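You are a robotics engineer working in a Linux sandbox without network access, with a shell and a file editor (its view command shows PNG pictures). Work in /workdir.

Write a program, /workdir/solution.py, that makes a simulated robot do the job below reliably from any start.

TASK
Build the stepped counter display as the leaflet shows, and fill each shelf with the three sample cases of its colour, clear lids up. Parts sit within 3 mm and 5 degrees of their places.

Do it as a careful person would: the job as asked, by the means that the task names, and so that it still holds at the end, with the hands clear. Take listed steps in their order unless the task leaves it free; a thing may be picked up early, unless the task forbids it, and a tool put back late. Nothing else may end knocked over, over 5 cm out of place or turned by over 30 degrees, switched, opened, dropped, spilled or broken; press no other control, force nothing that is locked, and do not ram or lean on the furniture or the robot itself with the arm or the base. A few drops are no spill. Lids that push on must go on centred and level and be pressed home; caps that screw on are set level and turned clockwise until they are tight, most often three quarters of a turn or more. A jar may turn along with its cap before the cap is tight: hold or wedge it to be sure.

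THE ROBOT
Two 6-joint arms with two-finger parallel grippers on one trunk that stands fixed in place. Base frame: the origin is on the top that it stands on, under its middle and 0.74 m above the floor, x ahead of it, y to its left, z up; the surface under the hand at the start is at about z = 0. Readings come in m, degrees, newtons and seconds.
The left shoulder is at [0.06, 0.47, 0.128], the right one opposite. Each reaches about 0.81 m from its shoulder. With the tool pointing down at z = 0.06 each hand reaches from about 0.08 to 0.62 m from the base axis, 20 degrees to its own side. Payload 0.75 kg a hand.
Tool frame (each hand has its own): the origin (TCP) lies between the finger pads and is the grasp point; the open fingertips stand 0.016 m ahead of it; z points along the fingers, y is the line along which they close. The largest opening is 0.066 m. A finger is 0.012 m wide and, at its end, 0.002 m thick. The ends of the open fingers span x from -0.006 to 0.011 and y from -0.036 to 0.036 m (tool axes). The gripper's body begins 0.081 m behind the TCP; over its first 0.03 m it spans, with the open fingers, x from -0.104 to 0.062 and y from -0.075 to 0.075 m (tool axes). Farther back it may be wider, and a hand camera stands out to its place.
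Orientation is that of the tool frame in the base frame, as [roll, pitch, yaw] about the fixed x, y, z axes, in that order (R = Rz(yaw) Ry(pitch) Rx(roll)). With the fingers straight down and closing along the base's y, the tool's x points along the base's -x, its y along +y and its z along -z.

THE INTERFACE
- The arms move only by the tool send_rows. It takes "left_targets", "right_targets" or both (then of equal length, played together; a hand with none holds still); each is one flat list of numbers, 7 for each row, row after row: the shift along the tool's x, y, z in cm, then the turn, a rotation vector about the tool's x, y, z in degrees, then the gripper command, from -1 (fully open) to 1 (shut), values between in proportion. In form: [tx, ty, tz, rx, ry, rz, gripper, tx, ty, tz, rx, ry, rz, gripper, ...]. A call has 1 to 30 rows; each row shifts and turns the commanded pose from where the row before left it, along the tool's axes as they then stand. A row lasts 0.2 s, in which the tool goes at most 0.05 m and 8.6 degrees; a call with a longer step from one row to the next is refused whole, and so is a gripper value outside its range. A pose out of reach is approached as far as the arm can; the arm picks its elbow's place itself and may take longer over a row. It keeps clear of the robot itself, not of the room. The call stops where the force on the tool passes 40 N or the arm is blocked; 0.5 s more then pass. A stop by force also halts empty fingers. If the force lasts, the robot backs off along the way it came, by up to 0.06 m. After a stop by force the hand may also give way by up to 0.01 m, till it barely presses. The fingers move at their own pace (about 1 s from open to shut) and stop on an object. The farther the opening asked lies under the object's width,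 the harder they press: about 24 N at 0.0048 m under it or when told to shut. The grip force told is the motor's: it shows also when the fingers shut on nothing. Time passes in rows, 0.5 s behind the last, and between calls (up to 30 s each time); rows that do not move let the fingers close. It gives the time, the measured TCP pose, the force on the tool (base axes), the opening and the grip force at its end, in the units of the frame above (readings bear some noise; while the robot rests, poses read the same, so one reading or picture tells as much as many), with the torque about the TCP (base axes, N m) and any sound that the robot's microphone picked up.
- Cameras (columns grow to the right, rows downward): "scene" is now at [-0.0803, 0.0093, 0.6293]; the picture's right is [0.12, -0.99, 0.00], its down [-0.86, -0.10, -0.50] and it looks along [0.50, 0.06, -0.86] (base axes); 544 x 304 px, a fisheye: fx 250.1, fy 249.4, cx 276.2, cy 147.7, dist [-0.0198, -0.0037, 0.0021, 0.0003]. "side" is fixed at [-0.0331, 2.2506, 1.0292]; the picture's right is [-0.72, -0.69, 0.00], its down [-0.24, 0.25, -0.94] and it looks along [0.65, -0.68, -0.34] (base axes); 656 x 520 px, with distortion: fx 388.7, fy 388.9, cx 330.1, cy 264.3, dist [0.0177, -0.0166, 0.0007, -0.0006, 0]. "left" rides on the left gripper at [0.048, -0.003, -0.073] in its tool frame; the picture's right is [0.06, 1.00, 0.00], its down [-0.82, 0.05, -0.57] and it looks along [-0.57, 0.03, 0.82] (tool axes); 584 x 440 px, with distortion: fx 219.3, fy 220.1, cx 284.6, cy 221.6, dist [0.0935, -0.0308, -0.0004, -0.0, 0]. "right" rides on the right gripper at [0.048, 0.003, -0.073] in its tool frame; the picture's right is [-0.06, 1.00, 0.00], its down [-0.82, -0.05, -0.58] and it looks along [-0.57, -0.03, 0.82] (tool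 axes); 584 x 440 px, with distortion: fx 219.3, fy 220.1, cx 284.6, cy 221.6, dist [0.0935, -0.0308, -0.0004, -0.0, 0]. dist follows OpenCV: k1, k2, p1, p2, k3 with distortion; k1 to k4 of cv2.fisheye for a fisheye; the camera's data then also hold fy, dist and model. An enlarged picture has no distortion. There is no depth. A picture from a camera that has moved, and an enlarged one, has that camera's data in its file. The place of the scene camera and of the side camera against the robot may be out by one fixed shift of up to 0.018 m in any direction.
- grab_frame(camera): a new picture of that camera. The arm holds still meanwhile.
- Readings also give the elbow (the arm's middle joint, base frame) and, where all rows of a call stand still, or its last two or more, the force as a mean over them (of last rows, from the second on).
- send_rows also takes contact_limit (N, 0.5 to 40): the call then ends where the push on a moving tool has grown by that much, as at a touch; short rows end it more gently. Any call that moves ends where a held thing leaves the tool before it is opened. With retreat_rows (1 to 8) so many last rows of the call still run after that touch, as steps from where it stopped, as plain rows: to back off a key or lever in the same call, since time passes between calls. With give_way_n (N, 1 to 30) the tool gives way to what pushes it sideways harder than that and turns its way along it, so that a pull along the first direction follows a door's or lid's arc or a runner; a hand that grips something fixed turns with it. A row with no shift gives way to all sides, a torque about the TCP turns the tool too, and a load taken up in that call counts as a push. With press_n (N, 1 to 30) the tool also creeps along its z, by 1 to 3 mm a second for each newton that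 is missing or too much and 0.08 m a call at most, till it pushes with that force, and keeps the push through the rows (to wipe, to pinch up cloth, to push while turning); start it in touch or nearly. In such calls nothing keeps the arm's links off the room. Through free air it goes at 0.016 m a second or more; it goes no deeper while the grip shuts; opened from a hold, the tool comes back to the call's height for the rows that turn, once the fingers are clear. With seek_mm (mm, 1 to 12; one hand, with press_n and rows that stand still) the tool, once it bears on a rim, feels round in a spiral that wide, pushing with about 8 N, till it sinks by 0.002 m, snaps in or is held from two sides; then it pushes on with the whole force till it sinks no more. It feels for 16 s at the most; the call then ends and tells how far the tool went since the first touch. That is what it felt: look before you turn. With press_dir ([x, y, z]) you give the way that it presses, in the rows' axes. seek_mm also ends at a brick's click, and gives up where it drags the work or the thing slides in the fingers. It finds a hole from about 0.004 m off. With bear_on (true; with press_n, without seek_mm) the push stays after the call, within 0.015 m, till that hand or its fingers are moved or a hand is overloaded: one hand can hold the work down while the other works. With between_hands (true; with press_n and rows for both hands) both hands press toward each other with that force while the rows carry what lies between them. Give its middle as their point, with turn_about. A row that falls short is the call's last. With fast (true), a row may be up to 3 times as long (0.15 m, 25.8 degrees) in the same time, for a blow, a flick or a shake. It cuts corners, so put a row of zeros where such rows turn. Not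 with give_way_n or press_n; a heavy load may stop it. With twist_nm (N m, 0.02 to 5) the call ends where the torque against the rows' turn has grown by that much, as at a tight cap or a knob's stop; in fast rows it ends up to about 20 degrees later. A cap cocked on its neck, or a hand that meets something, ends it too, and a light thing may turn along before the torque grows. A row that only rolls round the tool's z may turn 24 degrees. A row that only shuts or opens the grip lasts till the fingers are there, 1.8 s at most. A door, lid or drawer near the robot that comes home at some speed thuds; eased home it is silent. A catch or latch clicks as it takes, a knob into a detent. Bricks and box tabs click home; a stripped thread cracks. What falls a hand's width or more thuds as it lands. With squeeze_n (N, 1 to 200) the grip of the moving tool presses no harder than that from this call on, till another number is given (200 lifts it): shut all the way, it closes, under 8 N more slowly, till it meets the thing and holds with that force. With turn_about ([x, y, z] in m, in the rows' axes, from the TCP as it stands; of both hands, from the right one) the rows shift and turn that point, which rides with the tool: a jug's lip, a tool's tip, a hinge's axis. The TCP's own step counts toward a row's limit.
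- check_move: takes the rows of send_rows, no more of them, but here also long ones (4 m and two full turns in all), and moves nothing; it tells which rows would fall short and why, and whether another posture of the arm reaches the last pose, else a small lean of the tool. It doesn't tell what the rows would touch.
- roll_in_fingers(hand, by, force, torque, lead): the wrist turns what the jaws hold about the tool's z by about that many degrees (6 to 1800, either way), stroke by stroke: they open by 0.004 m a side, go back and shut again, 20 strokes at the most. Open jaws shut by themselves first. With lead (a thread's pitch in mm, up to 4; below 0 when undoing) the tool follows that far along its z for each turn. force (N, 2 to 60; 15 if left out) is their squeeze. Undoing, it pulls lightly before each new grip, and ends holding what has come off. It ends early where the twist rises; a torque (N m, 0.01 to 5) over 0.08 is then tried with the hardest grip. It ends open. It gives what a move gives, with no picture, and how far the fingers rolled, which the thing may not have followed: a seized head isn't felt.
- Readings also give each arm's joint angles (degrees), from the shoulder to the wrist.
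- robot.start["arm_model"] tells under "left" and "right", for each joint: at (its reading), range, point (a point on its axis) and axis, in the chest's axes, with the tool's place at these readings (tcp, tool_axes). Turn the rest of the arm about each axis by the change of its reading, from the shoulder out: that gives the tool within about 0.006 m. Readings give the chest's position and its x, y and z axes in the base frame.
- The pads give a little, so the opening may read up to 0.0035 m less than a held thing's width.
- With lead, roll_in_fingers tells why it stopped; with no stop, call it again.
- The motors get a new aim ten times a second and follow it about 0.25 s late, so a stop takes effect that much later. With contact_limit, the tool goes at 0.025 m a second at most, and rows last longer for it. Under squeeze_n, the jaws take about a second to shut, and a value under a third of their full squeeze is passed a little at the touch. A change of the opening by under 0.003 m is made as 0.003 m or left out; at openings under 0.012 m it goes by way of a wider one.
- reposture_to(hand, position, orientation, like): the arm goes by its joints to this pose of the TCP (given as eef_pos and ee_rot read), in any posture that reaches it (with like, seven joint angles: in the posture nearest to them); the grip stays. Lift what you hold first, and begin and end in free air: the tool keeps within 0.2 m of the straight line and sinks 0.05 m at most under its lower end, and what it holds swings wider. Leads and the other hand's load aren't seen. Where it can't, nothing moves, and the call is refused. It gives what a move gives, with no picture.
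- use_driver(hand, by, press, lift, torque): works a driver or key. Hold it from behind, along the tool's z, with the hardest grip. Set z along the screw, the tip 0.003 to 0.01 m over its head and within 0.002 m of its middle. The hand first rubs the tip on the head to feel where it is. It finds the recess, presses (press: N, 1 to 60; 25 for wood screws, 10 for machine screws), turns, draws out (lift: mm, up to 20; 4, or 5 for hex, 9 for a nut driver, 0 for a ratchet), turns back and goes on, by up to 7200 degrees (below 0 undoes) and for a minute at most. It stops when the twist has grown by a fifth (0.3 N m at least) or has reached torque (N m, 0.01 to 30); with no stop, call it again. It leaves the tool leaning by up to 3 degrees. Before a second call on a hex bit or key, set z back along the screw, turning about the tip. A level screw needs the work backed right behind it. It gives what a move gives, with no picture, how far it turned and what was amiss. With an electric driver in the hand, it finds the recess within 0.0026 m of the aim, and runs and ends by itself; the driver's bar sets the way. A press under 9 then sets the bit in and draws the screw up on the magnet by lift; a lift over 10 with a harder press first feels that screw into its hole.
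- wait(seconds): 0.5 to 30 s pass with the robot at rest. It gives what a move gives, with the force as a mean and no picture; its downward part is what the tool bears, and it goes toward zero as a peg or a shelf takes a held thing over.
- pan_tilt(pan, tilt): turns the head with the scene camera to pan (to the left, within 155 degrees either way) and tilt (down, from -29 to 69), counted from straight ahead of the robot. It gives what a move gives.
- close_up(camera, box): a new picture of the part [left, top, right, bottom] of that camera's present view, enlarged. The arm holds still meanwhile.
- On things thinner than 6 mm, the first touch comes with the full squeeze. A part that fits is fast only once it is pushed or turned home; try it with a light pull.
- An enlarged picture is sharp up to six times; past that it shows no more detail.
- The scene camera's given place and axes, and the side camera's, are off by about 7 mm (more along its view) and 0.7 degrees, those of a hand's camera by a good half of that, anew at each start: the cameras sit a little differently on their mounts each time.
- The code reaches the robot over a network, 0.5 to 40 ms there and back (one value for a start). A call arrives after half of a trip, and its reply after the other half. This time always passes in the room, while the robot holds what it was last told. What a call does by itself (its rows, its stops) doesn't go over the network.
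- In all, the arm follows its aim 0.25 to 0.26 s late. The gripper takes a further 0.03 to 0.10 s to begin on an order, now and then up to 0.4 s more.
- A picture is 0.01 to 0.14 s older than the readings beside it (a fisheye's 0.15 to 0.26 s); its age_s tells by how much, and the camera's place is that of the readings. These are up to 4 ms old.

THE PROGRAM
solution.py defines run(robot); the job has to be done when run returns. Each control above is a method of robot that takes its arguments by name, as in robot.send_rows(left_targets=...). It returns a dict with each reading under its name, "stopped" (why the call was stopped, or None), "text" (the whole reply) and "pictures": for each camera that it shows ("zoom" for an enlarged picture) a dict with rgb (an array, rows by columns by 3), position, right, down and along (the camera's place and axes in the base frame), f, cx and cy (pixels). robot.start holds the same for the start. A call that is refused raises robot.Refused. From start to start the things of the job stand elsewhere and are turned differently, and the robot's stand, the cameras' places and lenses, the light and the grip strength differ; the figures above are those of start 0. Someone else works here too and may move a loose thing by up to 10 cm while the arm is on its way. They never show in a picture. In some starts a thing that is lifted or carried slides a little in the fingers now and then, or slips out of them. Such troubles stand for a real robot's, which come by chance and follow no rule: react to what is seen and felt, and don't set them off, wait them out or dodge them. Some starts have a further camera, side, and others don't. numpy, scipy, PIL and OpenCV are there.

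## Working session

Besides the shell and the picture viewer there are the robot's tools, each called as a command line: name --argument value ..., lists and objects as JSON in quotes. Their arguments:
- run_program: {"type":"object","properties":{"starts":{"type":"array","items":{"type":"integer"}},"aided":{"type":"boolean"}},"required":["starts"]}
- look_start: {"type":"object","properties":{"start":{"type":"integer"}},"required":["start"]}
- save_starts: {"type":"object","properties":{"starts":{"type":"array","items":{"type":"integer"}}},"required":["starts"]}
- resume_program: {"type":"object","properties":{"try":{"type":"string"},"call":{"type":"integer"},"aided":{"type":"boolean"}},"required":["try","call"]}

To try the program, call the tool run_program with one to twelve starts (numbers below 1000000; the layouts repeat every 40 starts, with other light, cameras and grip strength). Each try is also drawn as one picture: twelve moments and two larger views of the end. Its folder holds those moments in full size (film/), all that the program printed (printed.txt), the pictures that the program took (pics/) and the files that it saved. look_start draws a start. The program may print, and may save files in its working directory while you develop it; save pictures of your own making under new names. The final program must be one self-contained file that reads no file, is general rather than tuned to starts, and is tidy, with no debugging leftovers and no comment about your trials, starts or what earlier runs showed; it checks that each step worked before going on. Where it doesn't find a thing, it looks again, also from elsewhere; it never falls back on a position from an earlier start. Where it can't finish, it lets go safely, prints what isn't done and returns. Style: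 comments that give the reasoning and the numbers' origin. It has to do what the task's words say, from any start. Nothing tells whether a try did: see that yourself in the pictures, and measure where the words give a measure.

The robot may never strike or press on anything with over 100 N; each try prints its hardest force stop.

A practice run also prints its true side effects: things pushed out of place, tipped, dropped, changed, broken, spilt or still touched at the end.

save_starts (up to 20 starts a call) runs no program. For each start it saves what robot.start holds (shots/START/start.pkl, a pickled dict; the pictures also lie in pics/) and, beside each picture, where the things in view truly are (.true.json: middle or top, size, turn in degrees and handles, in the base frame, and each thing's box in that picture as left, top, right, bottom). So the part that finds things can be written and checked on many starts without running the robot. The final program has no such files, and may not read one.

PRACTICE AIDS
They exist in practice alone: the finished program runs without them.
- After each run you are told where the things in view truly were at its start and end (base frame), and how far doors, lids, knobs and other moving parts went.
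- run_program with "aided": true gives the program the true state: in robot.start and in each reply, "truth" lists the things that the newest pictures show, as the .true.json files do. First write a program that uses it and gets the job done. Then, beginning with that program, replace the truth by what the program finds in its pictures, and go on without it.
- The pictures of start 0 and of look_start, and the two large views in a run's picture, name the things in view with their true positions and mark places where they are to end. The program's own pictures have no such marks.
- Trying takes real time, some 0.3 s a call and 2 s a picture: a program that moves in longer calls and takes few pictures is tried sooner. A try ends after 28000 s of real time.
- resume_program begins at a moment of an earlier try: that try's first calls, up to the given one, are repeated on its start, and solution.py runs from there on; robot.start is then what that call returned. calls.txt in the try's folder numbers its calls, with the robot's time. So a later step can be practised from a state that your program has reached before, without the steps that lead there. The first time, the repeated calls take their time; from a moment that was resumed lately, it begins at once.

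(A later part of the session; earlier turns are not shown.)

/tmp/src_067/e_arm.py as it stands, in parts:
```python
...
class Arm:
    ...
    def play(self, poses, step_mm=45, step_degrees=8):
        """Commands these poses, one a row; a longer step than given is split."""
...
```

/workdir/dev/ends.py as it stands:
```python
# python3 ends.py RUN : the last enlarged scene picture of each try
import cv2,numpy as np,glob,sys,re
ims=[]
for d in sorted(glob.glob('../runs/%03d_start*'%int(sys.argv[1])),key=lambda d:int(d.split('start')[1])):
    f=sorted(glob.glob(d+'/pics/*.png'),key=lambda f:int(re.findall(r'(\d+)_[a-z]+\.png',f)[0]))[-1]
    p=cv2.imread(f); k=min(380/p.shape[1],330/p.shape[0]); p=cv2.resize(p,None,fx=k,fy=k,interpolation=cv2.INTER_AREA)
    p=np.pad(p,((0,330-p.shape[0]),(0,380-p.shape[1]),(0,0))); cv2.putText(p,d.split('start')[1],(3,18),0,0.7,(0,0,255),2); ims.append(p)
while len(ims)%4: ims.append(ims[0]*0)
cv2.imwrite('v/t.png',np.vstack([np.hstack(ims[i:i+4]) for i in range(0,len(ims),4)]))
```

```bash
cd /workdir/dev; sleep 200; cat /tmp/a.txt | tail -9; cat ../src/g_plan.py
```

```text
67_start101 1022 teal 0.61 [544.4, 282.0, 22.1] 96 L0.98 24s 
67_start103 543 pink 0.54 [346.7, 81.6, 0.1] 2 L0.94 25s 
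67_start103 635 pink 0.49 [395.2, 74.8, 6.5] 24 L0.95 25s 
67_start103 722 pink 0.64 [397.5, 96.1, 5.6] 18 L0.98 26s 
67_start105 458 pink 0.77 [339.4, 144.8, 18.5] 180 L0.97 23s 
67_start105 516 pink 0.67 [486.7, 243.2, 20.4] 90 L0.98 24s 
67_start105 572 pink 0.66 [463.4, 258.1, 3.7] 0 L0.90 21s 
67_start105 655 pink 0.68 [456.8, 178.7, 16.0] 1 L0.98 23s 
67_start107 487 pink 0.49 [386.0, -30.9, 43.1] 0 L0.97 30s 
from f_scene import *


# ------------------------------------------------------------------ choosing grasps and paths

def holds(tips, headings, leans, dip=0, extra=0.03):
    """Tool poses in a thing's frame, each with a cost: later tips and larger leans are less liked.

    dip: 5 where the given heights are those of the lower corner of a leaning fingertip, which is 10 mm wide.
    """
    return [(grasp(tip + UP * dip * abs(np.sin(lean * DEG)), heading, lean), extra * rank + 0.004 * abs(lean) + 0.25 * (lean < 0))
            for (rank, tip), heading, lean in product(enumerate(tips), headings, leans)]


def tipped(shape, hold, angle):
    """A part's pose on its place when it is tipped by that angle, the way that brings the hand more upright."""
    toward = unit((hold[:3, 2] + 0.01 * hold[:3, 0]) * (1, 1, 0))
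    T = from_step(np.r_[0, 0, 0, np.cross(UP, toward) * angle * DEG])
    corners = carry(T, shape.corners)
    return shifted(T, toward * ((shape.corners @ toward).max() - (corners @ toward).max()) - UP * corners[:, 2].min())


# For each part: its width between the fingers, the openings to come in with, and the ways to hold it.
# The fingers close across faces that stay free when it is seated, near its centre of mass, and so low that it
# can slide a little and stay in them: a shelf just above the tray, a case just above a pocket's rim (5.9 mm) or,
# where that is in the way, above a tray's.
GRIPS = {
    'cheek': (6, (26,), holds([(-25, 0, 42), (-40, 0, 48), (-10, 0, 34)], (0, 180), (0, 8, 16, 24, 32))),
    'shelf': (48, (62, 57), holds([(0, 0, 0.5), (0, -15, 0.5), (0, -30, 0.5)], (90,), range(-30, 36, 5), 5)),
    'case': (35, (52, 45), holds([(0, 0, 7.5), (0, 0, 11)], (180,), range(0, 46, 5), 5, 0.35)),
    'header': (4, (24,), holds([(0, y, 52) for y in (0, -20, -40)], (90,), range(0, 46, 5))),
}
# The same for sliding: a shelf by the wall between two pockets, the plinth by a ridge. A finger that reaches down
# beside its board holds the board's edge, which makes a second width.
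SLIDES = {
    'plinth': ((18.8, 24.3), (40,), holds([(x, CHEEK_Y, 13.5) for x in (0, 35, -35, 70, -70)], (0, 180), (0, 12, 24))),
    'shelf': (17.6, (30,), holds([(0, 27, 7.5)], (0, 180), (16, 24, 32, 40))),
}
# The same for a part that has fallen and cannot go to its seat as it lies. Each group of holds has the angles by which
# the part may be tipped where it is set down, and their cost. From up to 70 degrees it comes down flat; at 90 and
# 180 it stays as it is, in a place with more room. A shelf on its back is taken near one end and turned over the other.
# In a tight spot a case is taken aslant, and may stay so in the fingers.
ON_BACK, ON_EDGE = pose((0, 0, SHELF_TOP * MM), rot('y', 180)), pose((-24 * MM, 0, SHELF_TOP / 2 * MM), rot('y', 90))
ANYWHERE = [(0, y, 0.5) for y in (0, 25, -25, 50, -50, 75, -75)]
ALL_ROUND = [(grasp((0, 0, 0), 0, lean) @ pose((0, 0, deep * MM)), cost)
             for lean in range(0, 360, 15) for deep, cost in ((4, 0), (-1, 0.2))]
RESCUES = {
    'shelf': [(48, 60, np.eye(4), holds(ANYWHERE, (90,), range(-40, 46, 10), 5), {0: 0}),
              (48, 60, ON_BACK, holds(ANYWHERE, (90,), range(-40, 46, 10), 5), {180: 0.7}),
              (48, 60, ON_BACK, holds([(0, -40, 0.5), (0, -60, 0.5)], (90,), (45, 50), 5), {70: 0}),
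              (SHELF_TOP, 30, ON_EDGE, holds([(0, y, 30) for y in (27, -27, 78, -78)], (90, 270), (-20, 0, 20)), {45: 0})],
    'case': [(width, opening, flat(0, 0, 9 * MM, aslant), ALL_ROUND, {0: 0, 20: 0.1, 40: 0.2, 90: 0.6, 180: 0.85})
             for width, opening, aslant in [(35, 48, 0)] + [((35, 40, 45), 56, aslant) for aslant in (-36, -18, 18, 36)]],
}
# The hardest poses (0: of the left hand, 1: of the right) in the plinth's frame, for its two stands. The left arm
# sets the cheeks, with the grooves pointing at it. Then the right arm sets the shelves, their length pointing at
# it, and the left arm fills them from the front.
STAND_JOBS = {
    True: [(0, grasp((-25, y, BOARD + 42), 0, 16)) for y in (-CHEEK_Y, CHEEK_Y)],
    False: [(1, grasp((STEPS[colour][0], 0, BOARD + STEPS[colour][1] + 3.5), -90, 25)) for colour in ('pink', 'yellow')]
    + [(0, grasp((STEPS['yellow'][0], y, BOARD + STEPS['yellow'][1] + 15), 180, 35)) for y in POCKETS[:2]],
}
FLATTEST = np.cos(66 * DEG)  # at a greater lean the gripper's body meets the table
WALL = Body('wall', block_shape((-300, 900), (-700, -585), (0, 900)))


class Planner(Scene):
    def __init__(self, robot):
        super().__init__(robot)
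        self.tried = []  # the hand's poses in the grasps since a part was last fitted

    def freshness(self, T):
        """A factor on a grasp's merit, so that one which has come to nothing is not made again and again."""
        return 0.6 ** sum(np.less(gap(T, other), (12, 7)).all() for other in self.tried)

    def other(self, arm):
        return self.left if arm is self.right else self.right

    def bulky(self, arm):
        """What the whole arm has to stay well clear of. While it works, the other arm is parked."""
        return self.named('easel') + [WALL] + self.other(arm).parked.bodies

    def parts(self, but=None):
        return [thing for thing in self.things + self.strays() if thing.name != 'easel' and thing is not but]

    def ease(self, arm, T, opening, parts=None):
        """How well the arm can stand with its hand at T: 1 with room to spare, below 0 not at all."""
        ease = min(arm.slack(T) / 18, 1) if arm.chain.slack(arm.chain.joints(T)) > -6 else -1
        ease = min(ease, carry(T, arm.hand.shape.corners)[:, 2].min() / 0.012)  # over the table
        if ease > 0:
            ease = min(ease, (arm.room(T, opening, self.bulky(arm), 28) - 8) / 20)
        if ease > 0:
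            ease = min(ease, (arm.room(T, opening, self.parts() if parts is None else parts, 5) - 0.5) / 4.5)
        return ease

    def choose(self, arm, thing, seat):
        """The best way for the arm to take a thing and to set it on its seat.

        Gives the merit, the hand's pose in the thing's frame, the opening, and the seat as the thing will be turned.
        """
        _, openings, ways = GRIPS[thing.name]
        best = (0, None, None, None)
        # The fingers may touch the tray round a shelf, and anything on the last 3 mm down to a seat.
        stand, nearly = shifted(thing.T, UP * 0.003 * (thing.name == 'shelf')), shifted(seat, UP * 0.003)
        for hold, cost in sorted(ways, key=lambda way: way[1]):
            if 1 - cost <= best[0]:
                break
            set_down, last = max(((self.ease(arm, nearly @ turn @ hold, openings[-1], self.parts(thing)), turn)
                                  for turn in thing.shape.alike), key=lambda option: option[0])
            if set_down <= 0:
                continue
            for first, (rank, opening) in product(thing.shape.alike, enumerate(openings)):
                take = self.ease(arm, stand @ first @ hold, opening)
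                merit = (0.7 * min(take, set_down) + 0.15 * (take + set_down)) * (1 - cost - 0.1 * rank)
                merit *= self.freshness(thing.T @ first @ hold)
                if take > 0 and merit > best[0]:
                    best = merit, first @ hold, opening, seat @ last @ inv(first)
        return best

    def free_places(self, part):
        """Level poses that leave a part 8 mm all round, each with its distance from the middle of the tray it came from."""
        tray = self.tray_at((self.right if part.name == 'shelf' else self.left).parking[:3, 3])
        x, y, _ = part.shape.corners.max(0) / MM + 8
        ground, others = Body('ground', block_shape((-x, x), (-y, y), (1, 30))), self.parts(part) + self.named('easel')
        for at in sorted(product(np.arange(-0.36, 0.37, 0.015), repeat=2), key=norm):
            for yaw in range(0, 360 // len(part.shape.alike), 45):
                ground.local = tray.T @ flat(*at, 0, yaw)
                ground.local[2, 3] = self.floor_at(part, ground.T[:3, 3])
                if on_table(carry(ground.T, ground.shape.corners)).all() and clearance([ground], others, MM) > 0:
                    yield ground.T, norm(at)

    def best_rescue(self, part):
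        """The best way to lay a fallen part down anew, if there is one: arm, hold, width, opening, place and angle."""
        takes, best, places = [], (0, None), list(self.free_places(part))
        for arm, (width, opening, side, ways, angles) in product(self.arms, RESCUES[part.name]):
            for (way, cost), turn in product(ways, part.shape.alike):
                hold = turn @ side @ way
                taking = shifted(part.T @ hold, UP * 0.003)
                merit = -taking[2, 2] > FLATTEST and self.ease(arm, taking, opening) * self.freshness(taking) * (1 - cost)
                for angle, loss in angles.items():
                    upright = -(tipped(part.shape, hold, angle) @ hold)[2, 2]
                    if merit > 0 and upright > FLATTEST:
                        takes.append((merit * (1 - loss) * (upright - taking[2, 2]) / np.size(width),
                                      arm, hold, width, opening, angle))
        for merit, arm, hold, width, opening, angle in sorted(takes, key=lambda take: -take[0])[:40]:
            touch = shifted(tipped(part.shape, hold, angle) @ hold, UP * 0.004)
            for (place, away), turn in product(places, part.shape.alike):
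                if merit * (1 - 2 * away) <= best[0]:
                    break
                ease = self.ease(arm, place @ turn @ touch, opening, self.parts(part))
                if ease > 0.3 and ease * merit * (1 - 2 * away) > best[0]:
                    best = ease * merit * (1 - 2 * away), (arm, hold, width, opening, place @ turn, angle)
        log('rescue', round(best[0], 2), len(places), len(takes))
        return best[1]

    def load_of(self, arm):
        return (arm.held.shape, inv(arm.hand.T) @ arm.held.T) if arm.held else None

    def hover_over(self, arm, T, least=30):
        """The lowest pose over T from which the arm's unknown errors cannot bring it into touch with anything."""
        for height in np.arange(least, 121, 10) * MM:
            above = arm.chain.raised(T, T[2, 3] + height)
            if arm.room(above, arm.asked, self.parts(arm.held), 16, self.load_of(arm)) >= 16:
                break
        return above

    def lookouts(self, arm, point, distances=(0.15, 0.19)):
        """Poses, the best first, from which the hand's camera has a point of the table in view above its fingers."""
        options = []
        for heading, lean, back in product(range(0, 360, 30), (0, 15, 30), distances):
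            T = grasp(np.array(point) / MM, heading, lean) @ pose((0, 0, -back))
            ease = self.ease(arm, T, arm.asked)
            if ease > 0.3 and arm.room(T, arm.asked, self.parts(), back / 4 / MM) > back / 5 / MM:
                options.append((ease - 0.01 * lean - 2 * back - 0.003 * abs(arm.chain.joints(T)[5]), T))
        return [T for _, T in sorted(options, key=lambda option: -option[0])]

    def route(self, arm, goal):
        """Poses that lead straight up, over and down to the goal: the lowest way with 25 mm to spare, or the roomiest."""
        chain, start = arm.chain, arm.hand.T
        obstacles, load = self.parts(arm.held) + self.bulky(arm) + self.other(arm).figure.bodies, self.load_of(arm)
        options = []
        for height in max(start[2, 3], goal[2, 3]) + np.array([0, 0.02, 0.04, 0.06, 0.09, 0.12, 0.15]):
            up, down = ([chain.raised(T, z) for z in np.linspace(T[2, 3], height, int((height - T[2, 3]) / 0.05) + 2)[1:]]
                        for T in (start, goal))
            over = [chain.tool(q) for q in chain.between(chain.joints(up[-1]), chain.joints(down[-1]), 20, 10)]
            room = 25
            for T in up[1:] + over + down[1:]:
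                room = arm.room(T, arm.asked, obstacles, room, load)
            options.append((room - 20 * height, up + down[::-1] + [goal]))
            if room >= 25:
                break
        return max(options, key=lambda option: option[0])[1]

    # ---- where the plinth should stand, and how it gets there

    def plinth_room(self, T):
        """How far (mm) the plinth's board at T is from trays, easel and loose things."""
        others = [thing for thing in self.things if not thing.rides_on(self.plinth) and thing.name != 'holder']
        return clearance([Body('board', self.shapes['board'], T)], others, 12 * MM) / MM

    def reach_slack(self, T, for_cheeks):
        """How well the arms' joints do their work on the plinth at T (1: ample, 0: tight)."""
        return min(self.arms[k].chain.slack(self.arms[k].chain.joints(T @ hand)) for k, hand in STAND_JOBS[for_cheeks]) / 40

    def stand_merit(self, T, for_cheeks):
        """The same, with the arms' room beside the leaflet taken into account."""
        room = min(self.arms[k].room(T @ hand, 45, self.named('easel'), 40) for k, hand in STAND_JOBS[for_cheeks])
        return min(self.reach_slack(T, for_cheeks), (room - 8) / 32)

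    def best_stand(self, for_cheeks):
        """The merit of the free pose of the plinth that best suits the arms, and that pose."""
        yaws = range(-90, -19, 10) if for_cheeks else range(110, 171, 10)
        stands = [flat(x, y, 0, yaw) for x, y, yaw in product(np.arange(0.42, 0.57, 0.01), np.arange(-0.1, 0.06, 0.01), yaws)]
        best = (-np.inf, None)
        for merit, T in sorted(((self.reach_slack(T, for_cheeks), T) for T in stands), key=lambda stand: -stand[0]):
            if merit <= best[0]:
                break
            merit = min(merit, (self.plinth_room(T) - 4) / 8 + 0.3)
            if merit > best[0]:
                best = max(best, (min(merit, self.stand_merit(T, for_cheeks)), T), key=lambda stand: stand[0])
        return best

    def plinth_way(self, goal, turn):
        """Poses of the plinth from here to the goal, turning by so many degrees and dodging what is near."""
        start, enough = self.plinth.T, min(self.plinth_room(goal), 6)
        count = int(max(gap(start, goal)[0] / 15, abs(turn) / 10)) + 1
        dodges = sorted((np.array([x, y, 0]) * MM for x, y in product(range(0, 25, 6), range(-30, 31, 5))), key=norm)
        way = [start]
        for part in np.arange(1, count + 1) / count:
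            T = flat(*(start[:2, 3] * (1 - part) + goal[:2, 3] * part), 0, yaw_of(start) + turn * part)
            best = (-np.inf, T)
            for dodge in dodges:
                room = self.plinth_room(shifted(T, dodge)) - 0.05 * norm(dodge) / MM
                best = max(best, (room, shifted(T, dodge)), key=lambda option: option[0])
                if room > enough - 0.1:
                    break
            way.append(best[1])
        return way

    def best_stroke(self, thing, way):
        """The arm and the hold that slide a thing farthest along its way, and how many steps of it they manage."""
        _, (opening,), ways = SLIDES[thing.name]
        fixed = [other for other in self.parts() if not other.rides_on(thing)]
        riders = [Body(rider.name, rider.shape, way[0] @ inv(thing.T) @ rider.T) for rider in self.family(thing)[:-1]]
        best = (0, None, None, 0)
        for arm, (hold, cost), turn in product(self.arms, ways, thing.shape.alike):
            hands = [T @ turn @ hold for T in way]
            postures = np.array([arm.chain.joints(T) for T in hands])
            slacks = np.array([arm.chain.slack(q) for q in postures])
            fine = slacks > 6
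            fine[1:] &= np.abs(np.diff(postures, axis=0)).max(1) < 40
            count = np.cumprod(fine).sum() - 1
            cost = 1 - (1 - cost) * self.freshness(hands[0]) * np.clip(slacks[0] / 20, 0, 1)
            if count - cost <= best[0] or self.ease(arm, hands[0], opening, fixed + riders) < 0.3:
                continue
            count = next((k for k in range(count) if self.ease(arm, hands[k + 1], opening, fixed) < 0.3), count)
            if count - cost > best[0]:
                best = count - cost, arm, turn @ hold, count
        return best[1:]

    def plinth_turn(self, goal, period):
        """Which way round to turn the plinth: the one that leaves least undone, then the one with fewer strokes."""
        short = wrap(yaw_of(goal) - yaw_of(self.plinth.T), period)
        options = []
        for turn in (short, short - np.sign(short) * period):
            way, strokes, count = self.plinth_way(goal, turn), 0, 1
            while count and len(way) > 1:
                count = self.best_stroke(self.plinth, way)[2]
                way, strokes = way[count:], strokes + 1
            options.append((max(len(way), 2), strokes, abs(turn), turn))
        return min(options)[-1]

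    def best_push(self, easel, far):
        """The arm, and its poses before and after, that push the easel back by so many mm with shut fingers.

        They touch the board low down, lest it tip, and at its middle, lest it turn.
        """
        best = (0, None, None, None)
        for arm, z, heading, lean in product(self.arms, (25, 50), (0, 180), range(-30, 31, 10)):
            # The board leans back by 30 degrees, and a fingertip reaches 6 mm from its middle.
            touch = grasp((6 - z * np.tan(30 * DEG), 0, z), heading, lean)
            before, after = (easel.T @ shifted(touch, (ahead * MM, 0, 0)) for ahead in (18, -far))
            merit = min(self.ease(arm, before, 0), arm.chain.slack(arm.chain.joints(after)) / 18) * (1 - z / 200)
            if merit > best[0] and arm.room(after, 0, self.parts(), 5) >= 5:
                best = merit, arm, before, after
        return best[1:]
```

```bash
cd /workdir/dev; sed -i "/log('   r', round(found)/d" ../src/f_scene.py; (cat slips.py; echo "C.update(count=dict(case=1),span=(0.35,0.98),seed=2)") > ../solution.py; cp -r ../src /tmp/src_068
```

```text
(no output)
```

run_program --starts '[101,103,105,107]'

```text
start 101: the program ran to its end; ended at 2290 s after 1644 calls; force stops 0; side effects: none; picture: runs/068_start101/film.png
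truly, at the start (base frame, m): display plinth middle [0.57, -0.081, 0.011], turned -21.0 degrees; stepped cheek middle [0.53, 0.137, 0.055], turned 90.0 degrees; stepped cheek middle [0.53, 0.185, 0.055], turned 90.0 degrees; display shelf middle [0.542, -0.376, 0.009], turned 85.0 degrees; sample case middle [0.513, 0.298, 0.013], turned -5.0 degrees; sample case middle [0.605, 0.235, 0.013], turned 83.0 degrees; sample case middle [0.366, 0.356, 0.009], turned 159.0 degrees; display shelf middle [0.468, -0.369, 0.009], turned 85.0 degrees; sample case middle [0.447, 0.239, 0.013], turned 108.0 degrees; sample case middle [0.366, 0.288, 0.009], turned 33.0 degrees; sample case middle [0.53, 0.235, 0.013], turned 98.0 degrees; display shelf middle [0.615, -0.383, 0.009], turned 85.0 degrees; sample case middle [0.455, 0.295, 0.013], turned 98.0 degrees; sample case middle [0.53, 0.355, 0.013], turned 88.0 degrees; sample case middle [0.605, 0.295, 0.013], turned 88.0 degrees; header sign middle [0.406, -0.363, 0.042], turned 85.0 degrees
truly, at the end (base frame, m): display plinth middle [0.433, -0.036, 0.011], turned -151.0 degrees; stepped cheek middle [0.357, -0.079, 0.06], turned -151.0 degrees; stepped cheek middle [0.511, 0.007, 0.06], turned -151.0 degrees; display shelf middle [0.405, 0.016, 0.038], turned 29.0 degrees; sample case middle [0.358, -0.011, 0.046], turned 29.0 degrees; sample case middle [0.405, 0.016, 0.046], turned -61.0 degrees; sample case middle [0.453, 0.042, 0.046], turned 119.0 degrees; display shelf middle [0.43, -0.03, 0.06], turned -151.0 degrees; sample case middle [0.478, -0.003, 0.068], turned 29.0 degrees; sample case middle [0.43, -0.029, 0.068], turned 29.0 degrees; sample case middle [0.383, -0.056, 0.068], turned 119.0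 degrees; display shelf middle [0.456, -0.075, 0.082], turned -151.0 degrees; sample case middle [0.503, -0.049, 0.09], turned 119.0 degrees; sample case middle [0.456, -0.075, 0.09], turned 119.0 degrees; sample case middle [0.408, -0.102, 0.09], turned -150.0 degrees; header sign middle [0.471, -0.103, 0.119], turned -151.0 degrees
Trying again: the left arm stopped: forced: the held thing left the tool
Trying again: the pink case had to be laid down anew
Trying again: the left arm stopped: forced: the held thing left the tool
Trying again: the pink case had to be laid down anew
Trying again: the left arm stopped: forced: the held thing left the tool
Trying again: the left arm stopped: forced: the held thing left the tool
Trying again: the left arm stopped: forced: the held thing left the tool
Trying again: the teal case had to be laid down anew
Trying again: the teal case had to be laid down anew
Trying again: the teal case had to be laid down anew
Trying again: the left arm stopped: forced: the held thing left the tool
Trying again: the left arm stopped: forced: the held thing left the tool
Trying again: the left arm stopped: forced: the held thing left the tool
Trying again: the yellow case had to be laid down anew
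Trying again: the left arm stopped: forced: the held thing left the tool
The display is built and filled.

start 103: the program ran to its end; ended at 2433 s after 1834 calls; force stops 0; side effects: none; picture: runs/068_start103/film.png
truly, at the start (base frame, m): display plinth middle [0.519, -0.029, 0.011], turned -11.0 degrees; stepped cheek middle [0.53, 0.137, 0.055], turned 90.0 degrees; stepped cheek middle [0.53, 0.185, 0.055], turned 90.0 degrees; display shelf middle [0.575, -0.29, 0.009], turned 89.0 degrees; sample case middle [0.365, 0.325, 0.009], turned -170.0 degrees; sample case middle [0.572, 0.23, 0.013], turned -100.0 degrees; sample case middle [0.44, 0.352, 0.013], turned 13.0 degrees; display shelf middle [0.501, -0.289, 0.009], turned 89.0 degrees; sample case middle [0.605, 0.355, 0.013], turned 93.0 degrees; sample case middle [0.547, 0.289, 0.013], turned 141.0 degrees; sample case middle [0.514, 0.226, 0.013], turned -47.0 degrees; display shelf middle [0.649, -0.291, 0.009], turned 89.0 degrees; sample case middle [0.431, 0.23, 0.013], turned -174.0 degrees; sample case middle [0.53, 0.355, 0.013], turned 88.0 degrees; sample case middle [0.605, 0.295, 0.013], turned 88.0 degrees; header sign middle [0.439, -0.288, 0.042], turned 89.0 degrees
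truly, at the end (base frame, m): display plinth middle [0.445, -0.031, 0.011], turned -150.0 degrees; stepped cheek middle [0.521, 0.013, 0.06], turned -150.0 degrees; stepped cheek middle [0.369, -0.075, 0.06], turned -150.0 degrees; display shelf middle [0.415, 0.02, 0.038], turned 30.0 degrees; sample case middle [0.415, 0.02, 0.046], turned 120.0 degrees; sample case middle [0.463, 0.047, 0.046], turned -150.0 degrees; sample case middle [0.368, -0.007, 0.046], turned 30.0 degrees; display shelf middle [0.442, -0.025, 0.06], turned 30.0 degrees; sample case middle [0.488, 0.002, 0.068], turned 120.0 degrees; sample case middle [0.442, -0.025, 0.068], turned 120.0 degrees; sample case middle [0.394, -0.052, 0.068], turned 30.0 degrees; display shelf middle [0.467, -0.069, 0.082], turned -150.0 degrees; sample case middle [0.514, -0.042, 0.09], turned -150.0 degrees; sample case middle [0.42, -0.097, 0.09], turned 120.0 degrees; sample case middle [0.466, -0.069, 0.09], turned -150.0 degrees; header sign middle [0.483, -0.098, 0.119], turned -150.0 degrees
Trying again: the left arm stopped: forced: the held thing left the tool
Trying again: the pink case had to be laid down anew
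Trying again: the left arm stopped: forced: the held thing left the tool
Trying again: the case is not where it was
Trying again: the left arm stopped: forced: the held thing left the tool
Trying again: the pink case had to be laid down anew
Trying again: the pink case had to be laid down anew
Trying again: the left arm stopped: forced: the held thing left the tool
Trying again: the left arm stopped: forced: the held thing left the tool
Trying again: the teal case had to be laid down anew
Trying again: the left arm stopped: forced: the held thing left the tool
Trying again: the left arm stopped: forced: the held thing left the tool
Trying again: the yellow case had to be laid down anew
Trying again: the left arm stopped: forced: the held thing left the tool
Trying again: the left arm stopped: forced: the held thing left the tool
The display is built and filled.

start 105: the program ran to its end; ended at 2827 s after 1984 calls; force stops 0; side effects: none; picture: runs/068_start105/film.png
truly, at the start (base frame, m): display plinth middle [0.581, -0.058, 0.011], turned -88.0 degrees; stepped cheek middle [0.53, 0.137, 0.055], turned 90.0 degrees; stepped cheek middle [0.53, 0.185, 0.055], turned 90.0 degrees; display shelf middle [0.569, -0.322, 0.009], turned 88.0 degrees; sample case middle [0.53, 0.295, 0.013], turned 83.0 degrees; sample case middle [0.61, 0.228, 0.013], turned -71.0 degrees; sample case middle [0.363, 0.326, 0.009], turned 148.0 degrees; display shelf middle [0.495, -0.319, 0.009], turned 88.0 degrees; sample case middle [0.605, 0.355, 0.013], turned 93.0 degrees; sample case middle [0.448, 0.376, 0.013], turned -58.0 degrees; sample case middle [0.53, 0.235, 0.013], turned 98.0 degrees; display shelf middle [0.643, -0.324, 0.009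], turned 88.0 degrees; sample case middle [0.455, 0.295, 0.013], turned 98.0 degrees; sample case middle [0.53, 0.355, 0.013], turned 88.0 degrees; sample case middle [0.605, 0.295, 0.013], turned 88.0 degrees; header sign middle [0.433, -0.318, 0.042], turned 88.0 degrees
truly, at the end (base frame, m): display plinth middle [0.429, -0.048, 0.011], turned 40.0 degrees; stepped cheek middle [0.361, -0.105, 0.06], turned -140.0 degrees; stepped cheek middle [0.496, 0.008, 0.06], turned -140.0 degrees; display shelf middle [0.391, -0.002, 0.038], turned 40.0 degrees; sample case middle [0.432, 0.032, 0.046], turned 130.0 degrees; sample case middle [0.391, -0.003, 0.046], turned 40.0 degrees; sample case middle [0.35, -0.037, 0.046], turned 40.0 degrees; display shelf middle [0.424, -0.042, 0.06], turned -140.0 degrees; sample case middle [0.383, -0.076, 0.068], turned -141.0 degrees; sample case middle [0.466, -0.007, 0.068], turned 130.0 degrees; sample case middle [0.423, -0.041, 0.068], turned 130.0 degrees; display shelf middle [0.457, -0.083, 0.082], turned 40.0 degrees; sample case middle [0.499, -0.049, 0.09], turned -140.0 degrees; sample case middle [0.415, -0.118, 0.09], turned -140.0 degrees; sample case middle [0.458, -0.082, 0.09], turned -140.0 degrees; header sign middle [0.479, -0.108, 0.119], turned 40.0 degrees
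Trying again: the left arm stopped: forced: the held thing left the tool
Trying again: the pink case had to be laid down anew
Trying again: the pink case had to be laid down anew
Trying again: the left arm stopped: forced: the held thing left the tool
Trying again: the left arm stopped: forced: the held thing left the tool
Trying again: the left arm stopped: forced: the held thing left the tool
Trying again: no hand can bring the teal case to its place
Trying again: no hand can bring the teal case to its place
Trying again: no hand can bring the teal case to its place
Trying again: no hand can bring the teal case to its place
Trying again: no hand can bring the teal case to its place
Trying again: no hand can bring the teal case to its place
Trying again: the left arm stopped: forced: the held thing left the tool
Trying again: the teal case had to be laid down anew
Trying again: the left arm stopped: forced: the held thing left the tool
Trying again: the left arm stopped: forced: the held thing left the tool
Trying again: the yellow case had to be laid down anew
Trying again: the left arm stopped: forced: the held thing left the tool
Trying again: the left arm stopped: forced: the held thing left the tool
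Trying again: the yellow case had to be laid down anew
Trying again: the yellow case had to be laid down anew
The display is built and filled.

start 107: the program ran to its end; ended at 2405 s after 1693 calls; force stops 0; side effects: none; picture: runs/068_start107/film.png
truly, at the start (base frame, m): display plinth middle [0.568, -0.084, 0.011], turned -80.0 degrees; stepped cheek middle [0.53, 0.137, 0.055], turned 90.0 degrees; stepped cheek middle [0.53, 0.185, 0.055], turned 90.0 degrees; display shelf middle [0.546, -0.368, 0.009], turned 95.0 degrees; sample case middle [0.362, 0.261, 0.009], turned -111.0 degrees; sample case middle [0.605, 0.235, 0.013], turned 83.0 degrees; sample case middle [0.455, 0.355, 0.013], turned 83.0 degrees; display shelf middle [0.472, -0.375, 0.009], turned 95.0 degrees; sample case middle [0.605, 0.355, 0.013], turned 93.0 degrees; sample case middle [0.551, 0.298, 0.013], turned -110.0 degrees; sample case middle [0.447, 0.236, 0.013], turned 3.0 degrees; display shelf middle [0.62, -0.362, 0.009], turned 95.0 degrees; sample case middle [0.5, 0.24, 0.013], turned -84.0 degrees; sample case middle [0.53, 0.355, 0.013], turned 88.0 degrees; sample case middle [0.605, 0.295, 0.013], turned 88.0 degrees; header sign middle [0.411, -0.38, 0.042], turned 95.0 degrees
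truly, at the end (base frame, m): display plinth middle [0.465, -0.045, 0.011], turned -140.0 degrees; stepped cheek middle [0.398, -0.102, 0.06], turned -140.0 degrees; stepped cheek middle [0.532, 0.012, 0.06], turned -140.0 degrees; display shelf middle [0.426, 0.0, 0.038], turned 40.0 degrees; sample case middle [0.426, -0.001, 0.046], turned 40.0 degrees; sample case middle [0.468, 0.035, 0.046], turned 40.0 degrees; sample case middle [0.385, -0.035, 0.046], turned 130.0 degrees; display shelf middle [0.46, -0.04, 0.06], turned 40.0 degrees; sample case middle [0.459, -0.04, 0.068], turned 131.0 degrees; sample case middle [0.502, -0.005, 0.068], turned 130.0 degrees; sample case middle [0.418, -0.075, 0.068], turned 130.0 degrees; display shelf middle [0.493, -0.079, 0.082], turned 40.0 degrees; sample case middle [0.536, -0.044, 0.09], turned -50.0 degrees; sample case middle [0.493, -0.08, 0.09], turned -140.0 degrees; sample case middle [0.452, -0.114, 0.09], turned 130.0 degrees; header sign middle [0.515, -0.103, 0.119], turned 40.0 degrees
Trying again: the left arm stopped: forced: the held thing left the tool
Trying again: the left arm stopped: forced: the held thing left the tool
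Trying again: the left arm stopped: forced: the held thing left the tool
Trying again: the pink case had to be laid down anew
Trying again: the pink case had to be laid down anew
Trying again: the left arm stopped: forced: the held thing left the tool
Trying again: the left arm stopped: forced: the held thing left the tool
Trying again: the teal case had to be laid down anew
Trying again: the left arm stopped: forced: the held thing left the tool
Trying again: the teal case had to be laid down anew
Trying again: the left arm stopped: forced: the held thing left the tool
Trying again: the left arm stopped: forced: the held thing left the tool
Trying again: the fingers do not get round the case
Trying again: the fingers do not get round the case
Trying again: the yellow case had to be laid down anew
Trying again: the left arm stopped: forced: the held thing left the tool
Trying again: the yellow case had to be laid down anew
The display is built and filled.
```

```bash
cd /workdir/dev; python3 ends.py 68; ./lg 68:105 'TROUBLE|rescue|RESCUE|fallen|FILL' 170 | sed -n 1,70p
```

```text
FILL cheek wood [0.0 -88.0 9.0] left 0.92 [531.8 203.8 4.0 0.0 0.0 0.2] [-22.8 0.0 58.5 0.0 172.0 0.0]
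FILL cheek wood [0.0 88.0 9.0] left 0.94 [532.0 155.3 4.0 0.0 -0.0 0.2] [-25.1 0.0 58.6 0.0 164.0 0.0]
FILL shelf pink [60.0 0.0 33.0] right 0.62 [573.2 -303.3 4.0 0.0 0.0 -1.4] [-0.0 -1.2 18.8 -116.4 116.4 20.5]
FILL shelf teal [8.0 0.0 55.0] right 0.61 [499.2 -301.6 4.0 0.0 0.0 -1.5] [-0.0 -0.2 18.4 119.3 119.3 -15.7]
FILL shelf yellow [-44.0 0.0 77.0] right 0.59 [647.5 -304.8 4.0 -0.0 0.0 178.4] [0.0 32.7 19.0 113.4 113.4 -25.1]
FILL case pink [0.0 54.0 4.0] left 0.89 [363.9 343.5 0.0 0.0 0.0 58.7] [-0.0 -1.7 24.9 122.0 122.0 -10.7]
TROUBLE the left arm stopped: forced: the held thing left the tool
fallen case 0.85 [-4.4 2.2 23.8 176.2 -36.1 0.7] [335.7 98.5 17.8 -177.2 -30.9 -0.7]
FILL case pink [0.0 54.0 4.0] left 0 [336.0 99.0 17.5 -177.3 -31.0 -0.7] False
rescue 0.48 878 276
RESCUE left [9.9 -0.0 0.9 -46.6 0.0 173.9] 35 [471.8 258.9 4.0 -0.0 0.0 90.6] 90
TROUBLE the pink case had to be laid down anew
fallen case 0.69 [-5.3 10.1 18.7 110.9 30.9 -113.1] [469.3 259.5 20.7 68.1 70.4 -71.7]
FILL case pink [0.0 54.0 4.0] left 0 [469.3 259.5 20.7 68.1 70.4 -71.7] False
rescue 1.29 899 232
RESCUE left [-8.1 0.0 18.9 0.0 120.0 0.0] 35 [471.7 258.8 4.0 -0.0 0.0 90.1] 20
TROUBLE the pink case had to be laid down anew
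fallen case 0.69 [-0.4 0.5 1.8 0.0 -0.0 -0.6] [470.9 253.7 3.8 0.0 0.0 89.6]
FILL case pink [0.0 54.0 4.0] left 0.89 [530.5 313.2 4.0 0.0 0.0 82.8] [-1.7 0.0 24.9 -179.3 0.0 15.7]
FILL case pink [0.0 -54.0 4.0] left 0.89 [471.1 254.0 4.0 -0.0 0.0 89.6] [-1.7 0.0 24.9 -179.3 0.0 15.7]
TROUBLE the left arm stopped: forced: the held thing left the tool
fallen case 0.61 [-1.9 5.0 4.7 -36.6 -16.2 -126.6] [433.4 164.1 12.7 -7.1 -31.5 -23.2]
FILL case pink [0.0 -54.0 4.0] left 0.88 [433.4 164.1 12.7 -7.1 -31.5 -23.2] [-1.7 0.0 24.9 -179.3 0.0 15.7]
FILL case pink [0.0 0.0 4.0] left 0.85 [611.5 246.9 4.0 0.0 0.0 19.4] [0.0 1.2 25.8 116.4 116.4 -20.5]
TROUBLE the left arm stopped: forced: the held thing left the tool
fallen case 0.51 [-0.6 -0.2 2.3 -0.6 0.2 -144.2] [525.5 94.8 0.0 -0.5 -0.0 -110.9]
FILL case pink [0.0 0.0 4.0] left 0.43 [525.5 94.8 0.0 -0.5 -0.0 -110.9] [-5.5 0.0 26.1 0.0 145.0 -0.0]
FILL case teal [0.0 54.0 4.0] left 0.83 [604.6 373.3 4.0 0.0 0.0 92.4] [2.7 -0.0 26.0 -175.7 0.0 39.0]
TROUBLE the left arm stopped: forced: the held thing left the tool
fallen case 0.38 [12.2 -4.6 -16.0 -5.7 117.8 -3.0] [380.0 -49.2 47.2 -124.1 50.9 72.1]
fallen case 0.47 [10.2 3.1 -19.8 -0.4 117.9 0.2] [375.3 -55.6 43.3 -123.1 57.0 74.6]
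FILL case teal [0.0 54.0 4.0] right 0 [375.6 -56.2 43.2 -123.0 57.0 74.6] False
rescue 0 927 0
TROUBLE no hand can bring the teal case to its place
fallen case 0.44 [7.2 -4.8 0.6 0.7 -0.7 -0.6] [379.7 -50.7 45.5 -122.9 57.9 74.8]
FILL case teal [0.0 54.0 4.0] right 0 [379.8 -51.2 45.4 -122.9 57.9 74.8] False
rescue 0 929 0
TROUBLE no hand can bring the teal case to its place
fallen case 0.48 [4.3 -2.3 -0.0 -0.5 0.2 1.2] [380.1 -51.2 45.2 -122.9 57.9 74.8]
FILL case teal [0.0 54.0 4.0] right 0 [380.3 -51.0 45.0 -122.9 57.8 74.9] False
rescue 0 925 0
TROUBLE no hand can bring the teal case to its place
fallen case 0.44 [0.9 -2.1 0.2 0.1 0.2 0.0] [382.8 -49.6 43.6 -122.8 57.4 74.6]
FILL case teal [0.0 54.0 4.0] right 0 [383.0 -49.8 43.4 -122.8 57.4 74.7] False
rescue 0 933 0
TROUBLE no hand can bring the teal case to its place
fallen case 0.44 [15.6 -8.8 0.2 -0.2 0.1 1.8] [392.3 -50.6 30.1 -122.7 59.3 75.4]
FILL case teal [0.0 54.0 4.0] right 0 [392.7 -50.7 29.9 -122.6 59.3 75.4] False
rescue 0 925 0
TROUBLE no hand can bring the teal case to its place
fallen case 0.54 [2.4 -2.2 0.1 -0.0 -0.1 0.1] [395.0 -50.1 27.6 -122.5 59.3 75.5]
FILL case teal [0.0 54.0 4.0] right 0 [394.6 -50.8 27.5 -122.4 59.4 75.5] False
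rescue 0 923 0
TROUBLE no hand can bring the teal case to its place
fallen case 0.36 [-15.5 -0.7 -0.2 0.1 0.8 -2.6] [391.1 -44.7 41.3 -123.6 56.6 73.5]
fallen case 0.0 [34.5 17.6 30.3 2.5 117.6 1.6] [349.5 -42.8 95.3 -122.4 60.3 75.6]
fallen case 0.55 [6.0 38.1 0.4 -0.1 0.0 -98.0] [434.9 -8.4 65.3 -0.1 0.0 32.1]
FILL case teal [0.0 54.0 4.0] right 0.75 [435.0 -8.5 65.1 -0.1 0.0 32.1] [-1.2 0.0 25.8 0.0 160.0 -0.0]
FILL case teal [0.0 -54.0 4.0] left 0.85 [447.9 393.8 4.0 0.0 0.0 33.7] [0.0 1.2 25.8 116.4 116.4 -20.5]
TROUBLE the left arm stopped: forced: the held thing left the tool
fallen case 0.77 [-7.7 3.4 23.7 -159.3 -83.6 0.1] [526.4 81.7 17.7 -124.0 -130.4 0.1]
FILL case teal [0.0 -54.0 4.0] left 0 [526.4 81.7 17.7 -124.0 -130.4 0.1] False
rescue 0.53 962 45
RESCUE left [5.3 0.0 -2.7 0.0 -45.0 0.0] 35 [531.9 304.3 4.0 -0.0 -0.0 90.3] 90
TROUBLE the teal case had to be laid down anew
fallen case 0.68 [10.7 8.7 19.3 -93.2 50.2 92.9] [532.2 305.0 21.3 69.7 69.3 -69.4]
FILL case teal [0.0 -54.0 4.0] left 0.26 [532.2 305.0 21.3 69.7 69.3 -69.4] [-8.1 0.0 25.5 0.0 135.0 -0.0]
FILL case teal [0.0 0.0 4.0] left 0.85 [531.0 253.5 4.0 0.0 -0.0 8.2] [0.0 1.2 25.8 116.4 116.4 -20.5]
TROUBLE the left arm stopped: forced: the held thing left the tool
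fallen case 0.68 [0.9 -1.1 7.1 0.2 -0.2 -30.0] [348.5 97.4 1.1 0.3 -0.1 9.6]
```

View /workdir/dev/v/t.png

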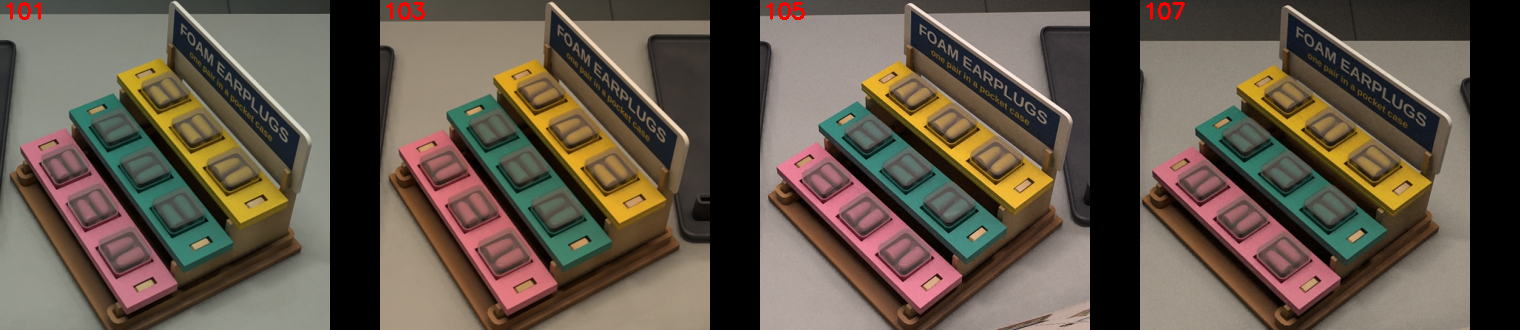

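```bash
cd /workdir/dev; cat > ../src/head.txt <<'EOF'
"""Builds the stepped counter display and fills it with the sample cases.

The order is the leaflet's: two cheeks into the plinth's grooves, the pink, teal and yellow shelves onto their
tabs, three cases into each shelf, the header into the forks. Before the cheeks and again before the shelves the
plinth is slid to where the arms can work on it.

The arms are soft and their readings are off by more than the parts' play. So every thing has a model of its
edges, and before each grasp and each insertion the hand, the held part and the seat are fitted to fresh
pictures. Each part is inspected on its seat, a case also for its lid, before the next is fetched. When a step
fails, the hands are taken away, the table is surveyed anew, and the job goes on from how the things lie then.
A shelf or case that has fallen on its side or back is first laid down the right way up.
"""
EOF
python3 build.py; sed -n '/def finish/,$p' ../solution.py; grep -n "DBG\|log(\|last_fit" ../solution.py
```

```text
never read: ['run']
undefined: set()
2419 lines; longer than 130: [2236]
    def finish(self):
        """Sets down what a hand still holds and gets both clear; tells what is not done."""
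        for _ in range(3):
            try:
                self.clear_hands(True)
                break
            except Exception as trouble:
                print('While letting go:', trouble)
        if not self.named('plinth'):
            return ['everything']
        return [f'{colour} {name}' for name, colour, _, _ in self.places()]


def run(robot):
    builder = Builder(robot)
    try:
        builder.build()
    except Exception as trouble:  # whatever it is, the hands still have to let go
        print('Giving up:', trouble)
    undone = builder.finish()
    print('Not in place: ' + ', '.join(undone) if undone else 'The display is built and filled.')
334:        self.log = np.log(self.rgb + 20)
```

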